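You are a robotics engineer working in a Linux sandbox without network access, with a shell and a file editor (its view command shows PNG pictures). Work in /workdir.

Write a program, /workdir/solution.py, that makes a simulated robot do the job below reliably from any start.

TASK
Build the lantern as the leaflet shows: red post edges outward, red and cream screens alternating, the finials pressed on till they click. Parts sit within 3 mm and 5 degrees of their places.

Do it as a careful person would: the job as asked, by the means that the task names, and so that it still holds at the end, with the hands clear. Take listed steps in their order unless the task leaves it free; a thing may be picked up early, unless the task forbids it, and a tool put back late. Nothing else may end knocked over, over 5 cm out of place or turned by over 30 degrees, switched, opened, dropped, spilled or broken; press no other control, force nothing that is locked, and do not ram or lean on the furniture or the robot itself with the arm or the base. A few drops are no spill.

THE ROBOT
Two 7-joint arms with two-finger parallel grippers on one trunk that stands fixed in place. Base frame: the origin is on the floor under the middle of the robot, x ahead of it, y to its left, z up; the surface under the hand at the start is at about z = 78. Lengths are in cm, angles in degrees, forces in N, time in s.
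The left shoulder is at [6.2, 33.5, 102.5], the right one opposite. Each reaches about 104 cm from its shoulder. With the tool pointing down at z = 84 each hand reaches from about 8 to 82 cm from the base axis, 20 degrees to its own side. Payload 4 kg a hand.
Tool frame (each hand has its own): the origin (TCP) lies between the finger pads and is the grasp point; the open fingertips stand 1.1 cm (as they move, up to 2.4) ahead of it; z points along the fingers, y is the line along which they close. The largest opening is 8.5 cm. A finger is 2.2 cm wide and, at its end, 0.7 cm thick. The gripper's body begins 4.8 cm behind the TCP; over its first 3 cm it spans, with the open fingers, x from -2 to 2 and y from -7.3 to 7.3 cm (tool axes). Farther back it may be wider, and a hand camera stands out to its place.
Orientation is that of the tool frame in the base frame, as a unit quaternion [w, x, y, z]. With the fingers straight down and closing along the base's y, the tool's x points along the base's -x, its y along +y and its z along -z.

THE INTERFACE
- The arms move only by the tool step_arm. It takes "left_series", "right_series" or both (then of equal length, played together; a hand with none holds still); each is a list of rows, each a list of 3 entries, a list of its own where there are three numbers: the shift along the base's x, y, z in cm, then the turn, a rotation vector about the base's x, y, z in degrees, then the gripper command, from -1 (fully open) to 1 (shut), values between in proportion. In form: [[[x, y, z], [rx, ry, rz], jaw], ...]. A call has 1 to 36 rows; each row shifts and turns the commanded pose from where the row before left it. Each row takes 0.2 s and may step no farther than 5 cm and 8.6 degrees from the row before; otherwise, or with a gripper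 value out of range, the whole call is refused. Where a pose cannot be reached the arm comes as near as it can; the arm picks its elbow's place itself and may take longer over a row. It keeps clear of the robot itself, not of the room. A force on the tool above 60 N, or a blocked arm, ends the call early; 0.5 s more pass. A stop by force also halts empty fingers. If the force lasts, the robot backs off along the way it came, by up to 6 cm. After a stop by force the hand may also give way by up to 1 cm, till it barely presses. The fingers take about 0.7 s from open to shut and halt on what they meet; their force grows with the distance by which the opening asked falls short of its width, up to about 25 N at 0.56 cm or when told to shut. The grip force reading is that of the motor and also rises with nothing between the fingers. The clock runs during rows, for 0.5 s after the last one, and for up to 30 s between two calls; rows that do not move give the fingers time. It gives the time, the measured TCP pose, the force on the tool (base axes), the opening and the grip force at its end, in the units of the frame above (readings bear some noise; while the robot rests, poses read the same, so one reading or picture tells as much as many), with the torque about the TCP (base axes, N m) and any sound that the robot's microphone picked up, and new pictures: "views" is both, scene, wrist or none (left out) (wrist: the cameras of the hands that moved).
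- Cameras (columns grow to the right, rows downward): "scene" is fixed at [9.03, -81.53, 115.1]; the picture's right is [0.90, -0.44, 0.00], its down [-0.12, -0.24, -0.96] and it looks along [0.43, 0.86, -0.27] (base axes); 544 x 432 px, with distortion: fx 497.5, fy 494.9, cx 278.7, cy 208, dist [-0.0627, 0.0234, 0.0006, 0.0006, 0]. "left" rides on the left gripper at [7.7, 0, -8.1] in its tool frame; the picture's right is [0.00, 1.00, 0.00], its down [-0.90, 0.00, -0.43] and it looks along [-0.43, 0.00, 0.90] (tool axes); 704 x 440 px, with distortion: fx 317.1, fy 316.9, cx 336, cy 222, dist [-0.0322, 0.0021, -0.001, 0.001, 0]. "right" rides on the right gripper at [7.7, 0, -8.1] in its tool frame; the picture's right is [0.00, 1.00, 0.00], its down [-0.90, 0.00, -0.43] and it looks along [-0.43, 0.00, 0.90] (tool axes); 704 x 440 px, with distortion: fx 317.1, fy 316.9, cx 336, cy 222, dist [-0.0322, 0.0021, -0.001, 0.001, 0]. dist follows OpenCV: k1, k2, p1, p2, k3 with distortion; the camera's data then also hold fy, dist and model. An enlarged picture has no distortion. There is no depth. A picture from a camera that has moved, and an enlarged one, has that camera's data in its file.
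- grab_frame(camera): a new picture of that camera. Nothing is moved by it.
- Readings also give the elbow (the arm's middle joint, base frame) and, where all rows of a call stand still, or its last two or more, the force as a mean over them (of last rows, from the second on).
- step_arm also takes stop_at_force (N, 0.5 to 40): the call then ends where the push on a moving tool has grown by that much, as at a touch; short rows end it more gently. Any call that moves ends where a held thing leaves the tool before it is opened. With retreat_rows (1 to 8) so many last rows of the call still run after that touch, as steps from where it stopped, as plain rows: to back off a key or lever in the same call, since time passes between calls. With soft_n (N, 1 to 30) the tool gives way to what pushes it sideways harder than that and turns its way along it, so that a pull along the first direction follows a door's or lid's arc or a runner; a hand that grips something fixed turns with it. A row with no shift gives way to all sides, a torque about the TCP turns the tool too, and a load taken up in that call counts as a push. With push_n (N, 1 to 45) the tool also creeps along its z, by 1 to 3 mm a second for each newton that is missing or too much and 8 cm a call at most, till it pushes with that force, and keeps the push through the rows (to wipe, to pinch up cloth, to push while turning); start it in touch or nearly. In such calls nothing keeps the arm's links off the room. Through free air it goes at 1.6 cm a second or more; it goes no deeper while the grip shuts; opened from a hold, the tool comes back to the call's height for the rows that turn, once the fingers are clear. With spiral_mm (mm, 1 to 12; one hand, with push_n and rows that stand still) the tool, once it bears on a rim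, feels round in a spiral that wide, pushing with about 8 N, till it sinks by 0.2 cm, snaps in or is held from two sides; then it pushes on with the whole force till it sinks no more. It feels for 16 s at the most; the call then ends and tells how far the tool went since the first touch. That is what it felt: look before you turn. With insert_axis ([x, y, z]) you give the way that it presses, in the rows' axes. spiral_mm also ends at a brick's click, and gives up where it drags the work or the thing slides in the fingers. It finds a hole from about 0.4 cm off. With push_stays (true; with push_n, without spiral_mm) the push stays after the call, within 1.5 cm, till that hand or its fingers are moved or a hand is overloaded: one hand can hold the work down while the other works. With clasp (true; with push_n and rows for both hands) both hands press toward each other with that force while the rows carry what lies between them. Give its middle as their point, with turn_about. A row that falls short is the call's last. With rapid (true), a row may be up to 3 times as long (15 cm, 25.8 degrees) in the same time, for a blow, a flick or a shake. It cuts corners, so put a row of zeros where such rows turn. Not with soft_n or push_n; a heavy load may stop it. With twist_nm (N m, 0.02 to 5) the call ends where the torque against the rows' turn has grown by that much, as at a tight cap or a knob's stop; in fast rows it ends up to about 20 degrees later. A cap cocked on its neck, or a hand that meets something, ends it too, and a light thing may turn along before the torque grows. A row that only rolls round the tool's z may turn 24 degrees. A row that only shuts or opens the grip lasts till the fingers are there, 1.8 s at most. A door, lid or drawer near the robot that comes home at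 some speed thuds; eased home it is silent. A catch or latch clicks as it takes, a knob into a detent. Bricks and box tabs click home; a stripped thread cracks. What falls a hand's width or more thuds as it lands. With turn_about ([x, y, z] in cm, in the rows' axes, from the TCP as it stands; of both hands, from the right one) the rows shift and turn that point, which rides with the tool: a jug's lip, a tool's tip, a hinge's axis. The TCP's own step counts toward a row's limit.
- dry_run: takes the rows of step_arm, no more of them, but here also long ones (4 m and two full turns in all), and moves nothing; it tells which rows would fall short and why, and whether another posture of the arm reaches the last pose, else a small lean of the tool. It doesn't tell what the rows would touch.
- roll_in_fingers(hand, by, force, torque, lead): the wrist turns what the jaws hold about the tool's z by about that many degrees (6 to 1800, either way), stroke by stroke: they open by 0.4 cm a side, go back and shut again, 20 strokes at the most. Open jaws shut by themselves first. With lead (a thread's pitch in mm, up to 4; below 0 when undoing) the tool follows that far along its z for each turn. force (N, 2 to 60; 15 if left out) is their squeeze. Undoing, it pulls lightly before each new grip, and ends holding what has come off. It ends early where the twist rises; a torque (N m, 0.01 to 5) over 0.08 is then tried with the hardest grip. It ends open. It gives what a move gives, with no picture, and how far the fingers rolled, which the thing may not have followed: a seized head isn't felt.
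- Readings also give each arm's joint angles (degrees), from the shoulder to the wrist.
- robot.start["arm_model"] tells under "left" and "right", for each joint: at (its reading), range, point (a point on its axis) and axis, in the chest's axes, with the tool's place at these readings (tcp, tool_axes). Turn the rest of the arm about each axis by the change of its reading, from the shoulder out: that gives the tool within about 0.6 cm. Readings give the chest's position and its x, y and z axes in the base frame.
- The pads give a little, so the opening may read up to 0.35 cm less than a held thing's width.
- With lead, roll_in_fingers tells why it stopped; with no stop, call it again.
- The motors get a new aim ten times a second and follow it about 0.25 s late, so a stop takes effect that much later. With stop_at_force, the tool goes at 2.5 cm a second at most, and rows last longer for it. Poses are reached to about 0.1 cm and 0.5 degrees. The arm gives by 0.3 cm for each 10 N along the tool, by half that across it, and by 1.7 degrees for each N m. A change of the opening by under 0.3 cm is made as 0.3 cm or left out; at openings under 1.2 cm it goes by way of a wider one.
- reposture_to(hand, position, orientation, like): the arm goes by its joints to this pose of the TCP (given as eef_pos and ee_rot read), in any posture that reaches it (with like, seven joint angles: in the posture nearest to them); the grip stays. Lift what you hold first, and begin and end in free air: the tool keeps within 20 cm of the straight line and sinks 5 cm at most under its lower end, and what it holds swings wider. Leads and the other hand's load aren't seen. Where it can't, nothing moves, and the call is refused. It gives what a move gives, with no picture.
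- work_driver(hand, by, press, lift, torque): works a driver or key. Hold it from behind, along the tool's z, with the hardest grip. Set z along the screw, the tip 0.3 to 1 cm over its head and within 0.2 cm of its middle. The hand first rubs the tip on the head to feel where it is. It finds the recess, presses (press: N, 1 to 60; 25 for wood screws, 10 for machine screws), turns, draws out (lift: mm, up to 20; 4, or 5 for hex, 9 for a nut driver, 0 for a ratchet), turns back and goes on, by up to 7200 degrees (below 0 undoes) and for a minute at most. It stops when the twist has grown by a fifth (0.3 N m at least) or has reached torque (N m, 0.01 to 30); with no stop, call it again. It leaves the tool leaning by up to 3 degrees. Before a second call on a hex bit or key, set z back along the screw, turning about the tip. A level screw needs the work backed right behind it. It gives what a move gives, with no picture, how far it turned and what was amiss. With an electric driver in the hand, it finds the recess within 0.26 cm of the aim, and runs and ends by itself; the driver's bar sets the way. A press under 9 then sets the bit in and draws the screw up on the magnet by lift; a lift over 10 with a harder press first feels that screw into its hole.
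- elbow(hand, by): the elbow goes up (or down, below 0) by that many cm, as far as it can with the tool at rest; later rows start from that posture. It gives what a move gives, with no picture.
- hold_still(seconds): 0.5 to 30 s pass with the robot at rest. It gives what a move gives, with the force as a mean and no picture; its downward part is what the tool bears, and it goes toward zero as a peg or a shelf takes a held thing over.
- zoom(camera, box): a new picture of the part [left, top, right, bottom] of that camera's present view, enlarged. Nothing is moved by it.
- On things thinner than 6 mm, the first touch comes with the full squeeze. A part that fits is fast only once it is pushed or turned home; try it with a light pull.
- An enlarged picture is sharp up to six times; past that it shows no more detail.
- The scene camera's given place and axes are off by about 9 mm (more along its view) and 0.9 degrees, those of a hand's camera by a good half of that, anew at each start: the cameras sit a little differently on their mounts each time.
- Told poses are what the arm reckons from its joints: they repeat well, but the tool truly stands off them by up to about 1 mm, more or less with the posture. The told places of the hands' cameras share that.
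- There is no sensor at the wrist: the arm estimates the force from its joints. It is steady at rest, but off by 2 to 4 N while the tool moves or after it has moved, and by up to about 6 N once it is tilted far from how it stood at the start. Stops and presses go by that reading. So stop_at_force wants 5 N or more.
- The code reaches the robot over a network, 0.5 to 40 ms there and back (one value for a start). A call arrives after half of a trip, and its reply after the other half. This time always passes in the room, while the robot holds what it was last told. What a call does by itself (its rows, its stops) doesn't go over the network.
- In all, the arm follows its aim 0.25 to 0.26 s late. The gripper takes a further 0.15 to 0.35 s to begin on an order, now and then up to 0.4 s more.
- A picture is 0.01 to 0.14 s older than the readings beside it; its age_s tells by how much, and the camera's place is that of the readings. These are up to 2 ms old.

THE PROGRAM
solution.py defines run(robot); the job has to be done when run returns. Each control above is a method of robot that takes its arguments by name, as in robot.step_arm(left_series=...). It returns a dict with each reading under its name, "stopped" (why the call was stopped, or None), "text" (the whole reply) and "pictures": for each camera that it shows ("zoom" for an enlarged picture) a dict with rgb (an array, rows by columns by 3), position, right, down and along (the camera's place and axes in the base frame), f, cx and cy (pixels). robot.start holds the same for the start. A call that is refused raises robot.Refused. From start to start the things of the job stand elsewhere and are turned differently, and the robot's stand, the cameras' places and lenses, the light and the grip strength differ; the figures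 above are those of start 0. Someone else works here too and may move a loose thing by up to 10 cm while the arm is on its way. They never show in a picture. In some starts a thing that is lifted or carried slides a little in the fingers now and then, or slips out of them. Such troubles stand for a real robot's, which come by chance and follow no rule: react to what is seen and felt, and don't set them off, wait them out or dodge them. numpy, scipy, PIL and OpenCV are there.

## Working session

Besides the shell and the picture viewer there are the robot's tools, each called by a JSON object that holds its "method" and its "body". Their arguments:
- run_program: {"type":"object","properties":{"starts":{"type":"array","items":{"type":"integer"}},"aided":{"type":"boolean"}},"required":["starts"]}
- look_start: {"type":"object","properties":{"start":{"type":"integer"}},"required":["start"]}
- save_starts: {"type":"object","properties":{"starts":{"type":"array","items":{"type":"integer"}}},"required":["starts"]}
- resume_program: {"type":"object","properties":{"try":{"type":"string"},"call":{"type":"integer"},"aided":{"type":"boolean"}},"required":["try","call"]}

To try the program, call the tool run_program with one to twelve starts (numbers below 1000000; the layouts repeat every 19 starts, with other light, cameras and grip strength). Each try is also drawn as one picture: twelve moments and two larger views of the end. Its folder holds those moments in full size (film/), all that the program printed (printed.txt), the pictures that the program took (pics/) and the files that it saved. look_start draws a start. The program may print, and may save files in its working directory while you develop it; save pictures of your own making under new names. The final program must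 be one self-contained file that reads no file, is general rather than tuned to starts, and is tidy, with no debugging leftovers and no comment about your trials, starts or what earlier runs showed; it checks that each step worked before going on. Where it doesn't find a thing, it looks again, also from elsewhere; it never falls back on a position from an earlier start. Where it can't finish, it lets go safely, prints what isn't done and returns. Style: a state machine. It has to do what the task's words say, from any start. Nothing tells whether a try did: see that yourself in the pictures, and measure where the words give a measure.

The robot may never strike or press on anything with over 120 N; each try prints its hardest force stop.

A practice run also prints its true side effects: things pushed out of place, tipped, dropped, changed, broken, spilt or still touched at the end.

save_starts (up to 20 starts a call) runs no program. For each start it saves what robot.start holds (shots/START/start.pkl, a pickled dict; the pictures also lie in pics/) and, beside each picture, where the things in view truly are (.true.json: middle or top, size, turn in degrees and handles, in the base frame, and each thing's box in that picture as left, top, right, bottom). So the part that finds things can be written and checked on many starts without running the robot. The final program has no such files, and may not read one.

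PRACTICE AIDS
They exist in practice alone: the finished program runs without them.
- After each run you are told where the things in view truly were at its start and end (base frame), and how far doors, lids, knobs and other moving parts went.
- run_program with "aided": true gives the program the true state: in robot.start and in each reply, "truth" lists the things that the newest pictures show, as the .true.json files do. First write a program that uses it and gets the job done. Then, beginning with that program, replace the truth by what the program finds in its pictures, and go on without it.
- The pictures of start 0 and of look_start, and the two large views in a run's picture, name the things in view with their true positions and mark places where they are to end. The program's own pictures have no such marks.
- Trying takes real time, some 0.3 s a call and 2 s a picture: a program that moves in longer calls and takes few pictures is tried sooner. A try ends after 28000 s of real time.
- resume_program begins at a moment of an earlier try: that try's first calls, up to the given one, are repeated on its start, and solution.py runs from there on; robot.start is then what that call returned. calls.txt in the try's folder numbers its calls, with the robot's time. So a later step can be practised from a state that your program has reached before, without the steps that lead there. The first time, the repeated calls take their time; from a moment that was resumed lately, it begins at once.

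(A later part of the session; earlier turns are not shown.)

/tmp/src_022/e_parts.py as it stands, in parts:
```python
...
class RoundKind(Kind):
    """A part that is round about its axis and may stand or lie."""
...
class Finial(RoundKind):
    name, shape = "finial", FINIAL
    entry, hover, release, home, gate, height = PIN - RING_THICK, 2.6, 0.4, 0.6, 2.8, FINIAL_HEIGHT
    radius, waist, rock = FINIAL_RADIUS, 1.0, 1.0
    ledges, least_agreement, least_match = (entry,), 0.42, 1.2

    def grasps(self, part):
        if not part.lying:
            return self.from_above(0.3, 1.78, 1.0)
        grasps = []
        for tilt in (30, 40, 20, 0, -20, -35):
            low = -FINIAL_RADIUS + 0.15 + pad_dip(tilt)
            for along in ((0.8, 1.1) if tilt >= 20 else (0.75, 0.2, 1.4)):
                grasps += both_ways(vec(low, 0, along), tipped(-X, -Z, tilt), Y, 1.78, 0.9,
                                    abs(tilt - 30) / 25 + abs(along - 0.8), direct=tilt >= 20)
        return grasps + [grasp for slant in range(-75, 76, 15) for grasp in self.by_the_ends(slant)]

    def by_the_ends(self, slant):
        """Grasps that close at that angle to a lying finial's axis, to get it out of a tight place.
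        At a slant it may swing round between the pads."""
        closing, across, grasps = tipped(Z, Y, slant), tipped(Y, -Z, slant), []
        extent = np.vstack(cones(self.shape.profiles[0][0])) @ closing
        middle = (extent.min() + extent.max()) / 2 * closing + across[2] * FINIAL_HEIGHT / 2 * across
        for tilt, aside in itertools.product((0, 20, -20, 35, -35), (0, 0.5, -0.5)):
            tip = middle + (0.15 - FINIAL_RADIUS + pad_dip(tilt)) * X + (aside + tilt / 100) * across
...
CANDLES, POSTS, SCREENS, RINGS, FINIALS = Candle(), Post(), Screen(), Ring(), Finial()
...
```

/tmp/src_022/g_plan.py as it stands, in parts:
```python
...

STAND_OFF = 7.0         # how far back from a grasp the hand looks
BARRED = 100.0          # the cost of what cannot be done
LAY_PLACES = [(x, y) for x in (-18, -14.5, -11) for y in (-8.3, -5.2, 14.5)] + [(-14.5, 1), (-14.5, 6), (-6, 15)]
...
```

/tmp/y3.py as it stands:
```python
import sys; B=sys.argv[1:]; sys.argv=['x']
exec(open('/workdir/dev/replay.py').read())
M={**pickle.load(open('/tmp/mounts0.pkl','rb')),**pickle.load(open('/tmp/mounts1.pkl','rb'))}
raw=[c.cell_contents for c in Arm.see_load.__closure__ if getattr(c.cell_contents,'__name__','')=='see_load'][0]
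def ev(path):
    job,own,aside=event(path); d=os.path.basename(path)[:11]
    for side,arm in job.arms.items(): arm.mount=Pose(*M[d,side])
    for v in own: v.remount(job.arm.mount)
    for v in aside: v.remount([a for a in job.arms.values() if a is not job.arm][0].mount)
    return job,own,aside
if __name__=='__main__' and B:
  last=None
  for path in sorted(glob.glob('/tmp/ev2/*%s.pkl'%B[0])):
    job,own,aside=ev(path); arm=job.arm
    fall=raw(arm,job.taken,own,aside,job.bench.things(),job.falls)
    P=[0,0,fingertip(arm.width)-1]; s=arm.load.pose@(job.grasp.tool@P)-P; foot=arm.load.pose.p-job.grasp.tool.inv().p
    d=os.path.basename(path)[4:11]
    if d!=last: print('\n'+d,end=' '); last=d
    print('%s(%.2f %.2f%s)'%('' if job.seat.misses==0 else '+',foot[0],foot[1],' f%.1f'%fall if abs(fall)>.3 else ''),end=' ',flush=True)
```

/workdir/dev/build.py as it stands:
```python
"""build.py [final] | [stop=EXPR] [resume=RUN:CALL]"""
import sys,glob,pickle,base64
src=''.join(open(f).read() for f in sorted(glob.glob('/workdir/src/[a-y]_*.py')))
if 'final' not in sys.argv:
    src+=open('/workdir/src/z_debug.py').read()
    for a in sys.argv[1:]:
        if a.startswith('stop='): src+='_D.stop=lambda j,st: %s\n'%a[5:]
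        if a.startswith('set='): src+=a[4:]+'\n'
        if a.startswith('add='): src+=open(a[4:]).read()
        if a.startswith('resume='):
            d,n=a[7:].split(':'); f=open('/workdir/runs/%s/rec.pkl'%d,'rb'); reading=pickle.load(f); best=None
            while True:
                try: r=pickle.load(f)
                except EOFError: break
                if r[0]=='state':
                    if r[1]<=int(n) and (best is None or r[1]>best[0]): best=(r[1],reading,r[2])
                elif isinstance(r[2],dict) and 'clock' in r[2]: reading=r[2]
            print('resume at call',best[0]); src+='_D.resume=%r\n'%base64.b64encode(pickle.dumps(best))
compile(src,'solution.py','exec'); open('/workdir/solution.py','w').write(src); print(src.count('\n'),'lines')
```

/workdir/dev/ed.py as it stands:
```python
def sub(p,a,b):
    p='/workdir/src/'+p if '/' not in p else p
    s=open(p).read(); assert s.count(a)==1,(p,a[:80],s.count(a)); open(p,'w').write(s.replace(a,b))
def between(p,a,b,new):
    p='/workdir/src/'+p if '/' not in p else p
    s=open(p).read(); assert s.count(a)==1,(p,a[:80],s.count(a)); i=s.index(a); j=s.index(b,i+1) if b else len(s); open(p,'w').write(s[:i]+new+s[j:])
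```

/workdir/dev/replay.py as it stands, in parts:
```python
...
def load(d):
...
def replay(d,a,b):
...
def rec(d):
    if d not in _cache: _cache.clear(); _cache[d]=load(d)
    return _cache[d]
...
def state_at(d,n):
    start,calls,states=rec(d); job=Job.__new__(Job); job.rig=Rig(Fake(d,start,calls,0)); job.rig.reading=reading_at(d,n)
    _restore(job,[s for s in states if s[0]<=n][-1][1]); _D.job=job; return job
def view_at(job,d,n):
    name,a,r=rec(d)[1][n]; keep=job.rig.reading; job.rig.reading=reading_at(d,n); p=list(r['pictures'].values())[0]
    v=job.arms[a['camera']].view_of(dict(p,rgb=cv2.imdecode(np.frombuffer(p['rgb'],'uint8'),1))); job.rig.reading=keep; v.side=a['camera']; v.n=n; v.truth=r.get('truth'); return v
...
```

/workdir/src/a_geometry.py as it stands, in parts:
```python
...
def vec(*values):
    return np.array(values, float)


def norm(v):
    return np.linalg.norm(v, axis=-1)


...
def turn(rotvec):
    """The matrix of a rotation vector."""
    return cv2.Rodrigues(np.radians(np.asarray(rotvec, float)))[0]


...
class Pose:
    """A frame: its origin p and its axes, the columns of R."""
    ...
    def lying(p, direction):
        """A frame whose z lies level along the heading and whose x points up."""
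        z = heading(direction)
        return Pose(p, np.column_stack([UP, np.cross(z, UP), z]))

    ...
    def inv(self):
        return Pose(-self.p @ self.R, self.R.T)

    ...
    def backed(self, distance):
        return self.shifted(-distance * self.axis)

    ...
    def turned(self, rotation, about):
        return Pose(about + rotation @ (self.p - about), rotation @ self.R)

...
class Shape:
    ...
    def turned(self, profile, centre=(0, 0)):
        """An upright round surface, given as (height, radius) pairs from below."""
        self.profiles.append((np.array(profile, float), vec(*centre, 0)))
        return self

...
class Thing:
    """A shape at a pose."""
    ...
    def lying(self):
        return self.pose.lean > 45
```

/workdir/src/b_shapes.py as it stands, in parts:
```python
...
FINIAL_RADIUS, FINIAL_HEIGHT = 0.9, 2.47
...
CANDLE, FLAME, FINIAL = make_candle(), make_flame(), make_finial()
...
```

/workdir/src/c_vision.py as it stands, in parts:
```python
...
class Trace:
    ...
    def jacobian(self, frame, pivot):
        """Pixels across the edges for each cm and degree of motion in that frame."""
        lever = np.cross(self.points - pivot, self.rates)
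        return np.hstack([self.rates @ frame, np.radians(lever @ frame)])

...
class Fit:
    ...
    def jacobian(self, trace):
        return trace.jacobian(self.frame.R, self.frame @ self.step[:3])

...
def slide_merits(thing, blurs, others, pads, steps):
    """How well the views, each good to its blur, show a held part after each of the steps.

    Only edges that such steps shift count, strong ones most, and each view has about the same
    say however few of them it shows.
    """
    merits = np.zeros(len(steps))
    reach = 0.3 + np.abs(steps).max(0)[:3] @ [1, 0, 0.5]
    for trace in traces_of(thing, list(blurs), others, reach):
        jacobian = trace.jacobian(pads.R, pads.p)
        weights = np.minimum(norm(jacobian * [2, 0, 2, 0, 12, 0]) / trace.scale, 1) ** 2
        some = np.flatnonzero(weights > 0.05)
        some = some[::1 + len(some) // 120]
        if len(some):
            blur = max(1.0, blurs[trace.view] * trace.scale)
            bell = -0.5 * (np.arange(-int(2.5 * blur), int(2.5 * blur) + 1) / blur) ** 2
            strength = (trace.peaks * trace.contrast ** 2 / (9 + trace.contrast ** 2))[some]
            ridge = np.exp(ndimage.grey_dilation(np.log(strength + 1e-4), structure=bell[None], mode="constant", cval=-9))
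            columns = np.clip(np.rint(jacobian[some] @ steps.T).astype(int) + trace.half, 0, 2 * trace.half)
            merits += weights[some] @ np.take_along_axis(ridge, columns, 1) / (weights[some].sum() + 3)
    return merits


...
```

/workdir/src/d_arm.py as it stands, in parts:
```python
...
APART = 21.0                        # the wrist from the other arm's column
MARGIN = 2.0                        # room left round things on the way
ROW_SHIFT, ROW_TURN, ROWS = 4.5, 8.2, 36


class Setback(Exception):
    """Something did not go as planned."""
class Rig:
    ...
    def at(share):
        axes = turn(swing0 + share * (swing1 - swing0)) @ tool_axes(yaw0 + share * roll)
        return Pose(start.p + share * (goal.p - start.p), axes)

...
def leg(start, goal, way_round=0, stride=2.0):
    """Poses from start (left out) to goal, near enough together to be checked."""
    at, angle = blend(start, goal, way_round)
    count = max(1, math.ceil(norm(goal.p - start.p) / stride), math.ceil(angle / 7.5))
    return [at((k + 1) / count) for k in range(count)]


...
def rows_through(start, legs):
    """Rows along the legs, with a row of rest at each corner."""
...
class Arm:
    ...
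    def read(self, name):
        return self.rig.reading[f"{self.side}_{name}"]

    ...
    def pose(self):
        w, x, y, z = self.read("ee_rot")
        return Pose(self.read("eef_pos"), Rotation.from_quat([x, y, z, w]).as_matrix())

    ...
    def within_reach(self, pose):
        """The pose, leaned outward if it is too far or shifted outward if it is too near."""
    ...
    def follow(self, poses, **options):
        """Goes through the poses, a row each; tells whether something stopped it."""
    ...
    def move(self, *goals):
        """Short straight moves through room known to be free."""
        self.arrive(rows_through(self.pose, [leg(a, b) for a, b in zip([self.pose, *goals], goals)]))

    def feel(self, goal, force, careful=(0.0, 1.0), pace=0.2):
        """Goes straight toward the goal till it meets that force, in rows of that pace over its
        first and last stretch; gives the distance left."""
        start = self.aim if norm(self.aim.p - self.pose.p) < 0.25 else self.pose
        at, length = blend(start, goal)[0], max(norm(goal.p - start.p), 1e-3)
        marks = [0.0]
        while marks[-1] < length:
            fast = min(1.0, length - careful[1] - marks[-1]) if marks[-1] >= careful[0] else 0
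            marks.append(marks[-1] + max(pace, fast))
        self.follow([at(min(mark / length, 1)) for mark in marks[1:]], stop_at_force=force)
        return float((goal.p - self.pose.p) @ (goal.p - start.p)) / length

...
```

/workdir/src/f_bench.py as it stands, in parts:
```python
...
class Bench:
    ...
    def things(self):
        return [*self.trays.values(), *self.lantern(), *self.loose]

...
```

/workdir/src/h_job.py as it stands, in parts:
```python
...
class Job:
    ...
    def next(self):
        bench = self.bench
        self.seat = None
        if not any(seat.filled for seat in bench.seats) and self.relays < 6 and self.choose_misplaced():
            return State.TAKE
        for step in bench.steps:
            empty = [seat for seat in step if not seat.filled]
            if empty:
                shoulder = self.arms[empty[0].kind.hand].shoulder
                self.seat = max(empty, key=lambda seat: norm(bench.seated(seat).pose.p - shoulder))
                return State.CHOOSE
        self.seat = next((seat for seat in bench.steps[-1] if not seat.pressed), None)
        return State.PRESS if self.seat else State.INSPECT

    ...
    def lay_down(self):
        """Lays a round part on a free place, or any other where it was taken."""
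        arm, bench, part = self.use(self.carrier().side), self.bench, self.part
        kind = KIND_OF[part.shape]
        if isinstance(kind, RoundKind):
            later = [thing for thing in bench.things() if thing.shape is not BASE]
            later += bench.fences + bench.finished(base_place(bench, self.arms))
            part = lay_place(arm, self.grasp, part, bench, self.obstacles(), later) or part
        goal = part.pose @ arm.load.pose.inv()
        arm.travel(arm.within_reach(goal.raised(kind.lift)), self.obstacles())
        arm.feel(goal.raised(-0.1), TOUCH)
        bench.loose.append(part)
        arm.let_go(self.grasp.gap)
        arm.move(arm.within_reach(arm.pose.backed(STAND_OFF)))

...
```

```bash
cd /workdir && python3 - <<'E'
exec(open('/workdir/dev/ed.py').read())
sub('c_vision.py','''        weights = np.minimum(norm(jacobian * [2, 0, 2, 0, 12, 0]) / trace.scale, 1) ** 2
''','''        telling, misleading = norm(jacobian[:, [0, 2]]) / trace.scale, jacobian[:, 1] / trace.scale
        weights = np.minimum(2 * telling, 1) ** 2 * telling ** 2 / (telling ** 2 + 0.1 * misleading ** 2 + 1e-9)
''')
E
sed -i "s/    for side,arm in job.arms.items(): arm.mount=Pose(\*M\[d,side\])/    for side,arm in job.arms.items(): arm.mount=arm.mount if 'old' in B else Pose(*M[d,side])/" /tmp/y3.py
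export OMP_NUM_THREADS=1 OPENBLAS_NUM_THREADS=1; (python3 /tmp/y3.py screen > /tmp/p0 2>&1 & python3 /tmp/y3.py post > /tmp/p1 2>&1; wait); cat /tmp/p0 /tmp/p1; python3 /tmp/y3.py screen old
```

```text
start21 (-0.00 0.05) (-0.03 0.00) (-0.12 -0.01) (-0.12 0.01) (-0.05 0.00) (-0.10 0.06) 
start23 (-0.06 0.04) +(-0.08 -0.06) (-0.02 0.03) (-0.02 0.02) +(-0.07 0.06) +(-0.03 0.07) (0.36 0.07) (-0.03 0.03) (-0.00 0.05) 
start25 (-0.01 0.01) +(-0.07 0.05 f0.4) (-0.05 0.00) (-0.07 0.03) (0.08 0.09) (-0.05 0.08) (0.03 0.08) 
start30 (-0.03 0.04) (-0.16 -0.03) (-0.04 0.00) (0.03 0.02) (-0.11 -0.02) (-0.09 0.05) 
start31 (-0.17 -0.00) (-0.08 0.04) +(-0.11 0.02) (-0.16 0.07) +(-0.18 0.05) +(-0.20 0.06) +(-0.16 0.04) (-0.14 0.08) +(-0.14 0.08) +(-0.13 0.05) +(-0.16 0.09) (-0.16 0.02) +(-0.16 0.05) +(-0.16 0.05) +(-0.16 0.09) (-0.14 0.02) 
start32 (-0.19 0.04) (-0.16 0.00) (-0.19 -0.01) (-0.25 -0.06) (-0.17 -0.06) (-0.17 0.04) +(-0.22 0.03) 
start33 (-0.15 -0.01) (-0.08 -0.01) (0.03 -0.01) (-0.06 -0.03) (-0.10 -0.01) (-0.14 0.02) 
start34 (-0.07 0.01) (0.12 -0.04) +(-0.06 -0.04 f0.6) (-0.02 -0.04) +(-0.40 -0.06) (-0.05 -0.02) (0.02 -0.06) (-0.13 0.00) 
start36 (-0.12 -0.04) (-0.08 0.00) +(-0.12 0.02) +(-0.12 0.02) +(-0.15 0.03) (-0.02 -0.04) (-0.11 -0.00) (-0.17 0.01) +(-0.16 0.01) +(-0.16 0.01) +(-0.21 0.03) (-0.09 -0.02) 
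start37 (-0.02 -0.13) +(-0.02 -0.06) (-0.43 -0.11) (-0.05 -0.13) (-0.02 -0.06) (-0.01 -0.13) +(-0.01 -0.09) (-0.01 -0.01) 
start38 (0.04 -0.01) (-0.20 0.03 f0.9) (0.09 -0.01) (-0.15 -0.00) (-0.06 0.04) (0.01 -0.03) +(-0.11 -0.02 f0.5) 
start21 (0.04 0.02) (0.10 -0.04) (0.11 -0.04) (0.08 0.01) (-0.07 0.05) (0.08 0.04) 
start23 (0.09 0.00) (-0.00 0.05) (0.07 -0.01) (0.15 -0.01) (0.00 -0.02) (-0.02 0.00) 
start25 (0.03 0.02) (0.02 0.06) (-0.02 -0.02) (-0.04 -0.00) (-0.02 0.05) (-0.00 0.00) 
start30 (0.12 0.01) (0.12 -0.00) (0.15 0.04) (0.06 -0.00) (0.11 0.05) (-0.03 0.03) 
start31 (0.01 0.02) (0.02 0.02) (-0.08 0.01) (0.08 -0.02) (-0.09 -0.04) (-0.00 -0.04) 
start32 (0.07 -0.01) (0.04 -0.03) (0.12 0.08) (0.01 -0.01) (-0.03 0.02) (-0.01 -0.05) 
start33 (0.11 0.04) (0.07 0.03) (0.07 -0.02) (0.03 0.05) (0.11 0.04) (0.06 0.03) 
start34 (0.11 0.04) (0.10 0.01) (0.10 -0.11) (0.04 0.01) (0.03 0.09) (-0.02 -0.00) 
start35 (-0.04 0.02) (-0.01 0.08) (0.04 0.02) (-0.01 -0.03) (0.06 0.02) (0.03 0.06) +(0.28 0.03 f-0.9) +(0.03 0.03) +(0.02 0.06) 
start36 (0.14 -0.02) +(0.13 -0.01) (0.18 0.01) (0.12 0.04) (0.16 0.04) (0.14 -0.03) (0.12 0.02) 
start37 (0.16 0.02) (-0.00 -0.03) (0.15 0.01) (0.11 -0.01) (0.14 0.01) (0.08 0.01) 
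start38 (0.06 -0.01) (0.06 0.07) (0.06 0.00) (0.07 0.02) (0.04 -0.00) (-0.09 0.04) 
start21 (-0.00 0.07) (0.04 0.03) (-0.06 0.02) (-0.09 0.04) (-0.05 0.03) (-0.08 0.09) 
start23 (-0.06 -0.00) +(-0.08 0.04) (-0.05 0.06) (-0.05 0.04) +(-0.07 0.02) +(-0.02 0.09) (0.34 0.09) (-0.06 0.05) (-0.02 0.07) 
start25 (0.03 0.10) +(-0.04 0.13 f0.4) (0.01 0.09) (-0.02 0.12) (0.09 0.14) (0.01 0.12) (0.08 0.17) 
start30 (0.01 0.03) (-0.10 -0.04) (0.01 -0.01) (0.08 0.01) (-0.07 -0.04) (-0.03 0.04) 
start31 (-0.10 0.15) (0.10 -0.21) +(0.06 -0.07) (-0.09 -0.19) +(-0.13 -0.20) +(-0.14 -0.20) +(-0.11 0.18) (-0.10 -0.18) +(-0.06 -0.18) +(-0.04 -0.21) +(-0.04 -0.17) (-0.04 -0.20) +(0.02 -0.16) +(0.02 -0.16) +(0.03 -0.16) (-0.04 0.15) 
start32 (-0.14 -0.02) (-0.09 -0.06) (-0.14 -0.07) (-0.20 -0.08) (-0.02 -0.12) (-0.09 -0.08) +(-0.04 -0.04) 
start33 (-0.08 0.01) (-0.03 0.02) (0.08 -0.00) (0.04 -0.01) (-0.01 0.01) (-0.06 0.03) 
start34 (-0.07 0.01) (0.13 -0.03) +(-0.00 -0.04 f0.6) (0.01 -0.04) +(-0.42 -0.06) (-0.02 -0.02) (-0.15 -0.06) (-0.11 0.00) 
start36 (-0.03 0.03) (0.02 0.07) +(-0.05 0.10) +(-0.03 0.10) +(-0.05 0.11) (0.06 0.03) (-0.01 0.07) (-0.04 0.08) +(-0.06 0.08) +(-0.04 0.09) +(-0.04 0.10) (0.01 0.05) 
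start37 (-0.04 -0.18) +(-0.04 -0.12) (-0.45 -0.10) (-0.05 -0.18) (-0.03 -0.13) (-0.02 -0.10) +(-0.06 -0.16) (-0.02 -0.08) 
start38 (0.10 0.06) (-0.10 0.06 f0.9) (0.13 -0.02) (-0.05 0.05) (0.01 0.01) (0.08 -0.00) +(-0.04 0.00 f0.5) 
```

```bash
cd /workdir && python3 - <<'E'
exec(open('/workdir/dev/ed.py').read())
sub('e_parts.py','''    ledges, least_agreement, least_match = (entry,), 0.42, 1.2

''','''    ledges, least_agreement, least_match = (entry,), 0.42, 1.2
    nose_down = Pose().turned(turn([0, -23, 0]), vec(-FINIAL_RADIUS, 0, 1.33))

    def fit_loose(self, part, views, others, scale=1.0):
        """A lying finial rests on its side or, seldom, tipped over onto its knob."""
        level = part.at(part.pose @ self.nose_down.inv()) if part.pose.lean > 101 else part
        found, score = super().fit_loose(level, views, others, scale)
        if part.lying and score > 0.3:
            nosed, better = super().fit_loose(level.at(level.pose @ self.nose_down), views, others, scale)
            found, score = (nosed, better) if better > score + 0.1 else (found, score)
        return found, score

''')
sub('h_job.py','''        self.seat = next((seat for seat in bench.steps[-1] if not seat.pressed), None)
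''','''        self.seat = min((seat for seat in bench.steps[-1] if not seat.pressed), key=lambda seat: seat.failures, default=None)
''')
sub('d_arm.py','''    def feel(self, goal, force''','''    def back_off(self):
        """Draws the fingers back along themselves, as far as the arm can."""
        goal = self.within_reach(self.pose.backed(STAND_OFF))
        if self.follow(rows_through(self.pose, [leg(self.pose, goal)])):
            raise Setback(f"the {self.side} hand was stopped as it backed off")

    def feel(self, goal, force''')
sub('d_arm.py','''MARGIN = 2.0                        # room left round things on the way
''','''MARGIN = 2.0                        # room left round things on the way
STAND_OFF = 7.0                     # how far back from a grasp the hand looks
''')
sub('g_plan.py','''STAND_OFF = 7.0         # how far back from a grasp the hand looks
''','')
s=open('/workdir/src/h_job.py').read()
print(s.count('arm.move(arm.within_reach(arm.pose.backed(STAND_OFF)))'))
open('/workdir/src/h_job.py','w').write(s.replace('arm.move(arm.within_reach(arm.pose.backed(STAND_OFF)))','arm.back_off()'))
E
dev/lg.sh 022_start38 471 500 220; cat > /tmp/y4.py <<'E'
import sys; B=sys.argv[1:]; sys.argv=['x']
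exec(open('/workdir/dev/replay.py').read())
M={**pickle.load(open('/tmp/mounts0.pkl','rb')),**pickle.load(open('/tmp/mounts1.pkl','rb'))}
for d in sorted({k[0] for k in M})[int(B[0])::2]:
    if '35' in d: continue
    t=open('/workdir/runs/%s/log.txt'%d).read(); out=[]
    for m in re.finditer(r'== TAKE #(\d+) [^\n]*FINIAL \[([^\]]*)\] az(\S+) ln(\S+)',t):
        n=int(m[1]); job=state_at(d,n); calls=rec(d)[1]; job.arms['left'].mount=Pose(*M[d,'left'])
        k=n+1
        while k in calls and not (calls[k][0]=='zoom' and calls[k-1][0]=='grab_frame'): k+=1
        if k>n+12 or float(m[4])<45: continue
        views=[view_at(job,d,k-1),view_at(job,d,k)]; p=np.array([float(x) for x in m[2].split()])
        level=Thing(FINIAL,Pose.lying(p,float(m[3]))); others=[o for o in job.bench.things() if not (o.shape is FINIAL and norm(o.pose.p-p)<.6)]
        a=RoundKind.fit_loose(FINIALS,level,views[-1:],others,.8)[1]; b=RoundKind.fit_loose(FINIALS,level.at(level.pose@FINIALS.nose_down),views[-1:],others,.8)[1]
        out.append('#%d %.2f/%.2f%s'%(n,a,b,'!!' if b>a else ''))
    print(d,' '.join(out),flush=True)
E
export OMP_NUM_THREADS=1 OPENBLAS_NUM_THREADS=1; (python3 /tmp/y4.py 0 > /tmp/p0 2>&1 & python3 /tmp/y4.py 1 > /tmp/p1 2>&1; wait); cat /tmp/p0 /tmp/p1
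```

```text
3
      is_seated [0.64] ('finial', True_)
== NEXT #471 t743 real1230 finial@60 
== CHOOSE #471 t743 real1230 finial@180 
== TAKE #471 t743 real1231 finial@180 FINIAL [34.68 31.81 79.69] az-160 ln89.6 ERR[-16.69  40.1  -15.4 ] tyaw-17.0 ttilt0 tool [33.73 30.82 81.56] fingers [-0.12  0.32 -0.94] cost 2.5 direct False
  #473 t747 step l 15  [34.61, 28.59, 88.17] F [0.6, -1.5, 0.6] o 3.32 
      confirm [0.87] FINIAL [34.65 31.77 79.69] az-160 ln89.7 ERR[-16.71  40.04 -15.4 ] tyaw-17.0 ttilt0 moved [-0.03 -0.05  0.01]
  #476 t749 step l 6  [34.02, 29.89, 84.15] F [1.0, -0.4, -0.4] o 3.32 
  #477 t751 step l 7 f8.0 [33.69, 30.76, 81.54] F [2.5, -1.8, 0.6] o 3.32 
  #478 t752 step l 1  [33.69, 30.76, 81.53] F [2.9, -2.1, 0.2] o 2.48 
  #479 t754 step l 6 f25 [33.67, 30.72, 84.51] F [2.3, -1.9, 1.1] o 2.48 
== RELAY #479 t754 real1248 finial@180 
  #481 t759 step l 12  [36.79, 26.97, 84.51] F [1.9, -2.1, 0.2] o 0.0 ['stopped in row 9 (left hand): the held thing left the tool; the commanded pose is now the measured one']
!! SETBACK the part slipped out of the fingers
== RECOVER #481 t759 real1261 finial@180 
== NEXT #481 t759 real1261 finial@180 
== CHOOSE #481 t759 real1261 finial@180 
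  #483 t762 step l 8  [36.09, 31.47, 104.39] F [-0.1, -1.1, -1.6] o 0.0 
      identify [0.51, 0.55, 0.38, 0.34] FINIAL [37.4  27.87 79.7 ] az-163 ln90.1 ERR[-13.98  36.22 -15.4 ] tyaw-17.0 ttilt0
== TAKE #485 t762 real1270 finial@180 FINIAL [37.4  27.87 79.7 ] az-163 ln90.1 ERR[-13.98  36.22 -15.4 ] tyaw-17.0 ttilt0 tool [36.68 27.66 81.36] fingers [ 0.  0. -1.] cost 1.2 direct False
  #487 t769 step l 23  [36.69, 27.66, 88.34] F [1.0, -1.1, 0.6] o 2.68 
      confirm [0.67] FINIAL [37.52 27.8  79.71] az-163 ln90.3 ERR[-13.86  36.13 -15.4 ] tyaw-17.0 ttilt0 moved [ 0.12 -0.07  0.01]
  #490 t771 step l 6  [36.75, 27.58, 84.16] F [2.1, -0.5, 1.2] o 2.68 
  #491 t773 step l 7 f8.0 [36.77, 27.59, 81.32] F [2.9, -1.4, 0.1] o 2.68 
  #492 t774 step l 1  [36.77, 27.59, 81.33] F [2.9, -1.3, 0.4] o 1.72 
  #493 t776 step l 6 f25 [36.79, 27.56, 84.34] F [2.4, -0.3, -1.5] o 1.72 
== RELAY #493 t776 real1288 finial@180 
  #495 t783 step l 19  [45.54, 40.24, 83.49] F [0.5, -1.1, 1.2] o 1.72 
  #496 t785 step l 8 f8.0 [45.53, 40.29, 80.42] F [0.2, -2.6, -1.2] o 1.76 
  #497 t786 step l 1  [45.53, 40.3, 80.41] F [0.2, -2.6, -0.9] o 2.72 
  #498 t788 step l 4  [45.55, 40.32, 87.44] F [2.2, -2.7, -0.1] o 2.72 
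== NEXT #498 t788 real1307 finial@180 
== CHOOSE #498 t788 real1307 finial@180 
== TAKE #498 t788 real1308 finial@180 FINIAL [45.55 41.04 78.9 ] az-90 ln90.0 ERR[ -4.65  48.5  -16.2 ] tyaw-17.0 ttilt0 tool [45.55 38.73 80.79] fingers [ 0.    0.5  -0.87] cost 0.3 direct True
  #500 t790 step l 7  [45.56, 35.2, 86.89] F [1.0, -0.3, -0.3] o 2.72 
022_start21 #352 0.92/0.64 #371 0.82/0.50 #430 0.81/0.52 #443 0.93/0.57 #462 0.80/0.45 #475 0.94/0.67
022_start25 #377 0.86/0.47 #396 0.92/0.56 #436 0.84/0.41 #455 0.77/0.47 #468 0.87/0.53 #487 0.74/0.64 #500 0.38/0.34 #508 0.95/0.61
022_start31 #542 0.93/0.62 #561 0.82/0.66 #580 0.87/0.64 #593 0.89/0.57 #612 0.76/0.52 #625 0.88/0.53 #644 0.73/0.40 #657 0.85/0.51 #676 0.65/0.64 #689 0.39/0.45!! #697 0.88/0.44
022_start33 #376 0.90/0.46 #389 0.87/0.62 #408 0.87/0.64 #421 0.87/0.63 #440 0.81/0.36 #453 0.93/0.64 #472 0.75/0.48 #485 0.89/0.55 #504 0.96/0.85 #517 0.40/0.38 #525 0.93/0.64
022_start37 #389 0.81/0.52 #408 0.74/0.49 #421 0.83/0.51 #440 0.88/0.61 #453 0.82/0.47 #472 0.88/0.36 #485 0.81/0.49 #504 0.80/0.63 #517 0.82/0.49
022_start23 #378 0.80/0.49 #397 0.86/0.64 #410 0.92/0.52 #444 0.87/0.62 #457 0.85/0.55 #476 0.86/0.62 #490 0.85/0.58 #509 0.65/0.47 #522 0.38/0.31 #530 0.81/0.46 #574 0.94/0.50
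022_start30 #352 0.93/0.68 #371 0.82/0.60 #416 0.92/0.59 #437 0.85/0.65 #456 0.80/0.49 #469 0.84/0.55
022_start32 #46 0.87/0.42 #59 0.85/0.53 #405 0.81/0.56 #424 0.88/0.60 #443 0.89/0.63 #462 0.86/0.85 #475 0.83/0.46 #494 0.77/0.53 #507 0.89/0.51 #526 0.79/0.49 #539 0.90/0.52
022_start34 #390 0.85/0.52 #409 0.12/0.13!! #417 0.85/0.51 #455 0.95/0.71 #469 0.87/0.56 #488 0.90/0.40 #523 0.90/0.61 #536 0.94/0.56
022_start36 #460 0.95/0.68 #500 0.86/0.56 #513 0.92/0.54 #532 0.87/0.36 #545 0.92/0.63 #564 0.83/0.64 #577 0.86/0.55 #596 0.93/0.62 #609 0.86/0.53
022_start38 #361 0.18/0.12 #369 0.81/0.48 #388 0.85/0.46 #407 0.81/0.75 #420 0.83/0.39 #439 0.90/0.74 #452 0.83/0.53 #471 0.88/0.59 #485 0.69/0.80!! #498 0.71/0.79!! #576 0.76/0.61 #589 0.81/0.48
```

```bash
cd /workdir && python3 - <<'E'
exec(open('/workdir/dev/ed.py').read())
sub('e_parts.py','if part.lying and score > 0.3:','if part.lying and score > 0.45:')
sub('e_parts.py','if better > score + 0.1 else','if better > score + 0.04 else')
E
python3 dev/build.py final && python3 -m pyflakes solution.py; awk 'length>125' solution.py | wc -l; python3 dev/build.py; cp -r src /tmp/src_023
```

```text
2480 lines
3
2618 lines
python3.13: No module named pyflakes
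```

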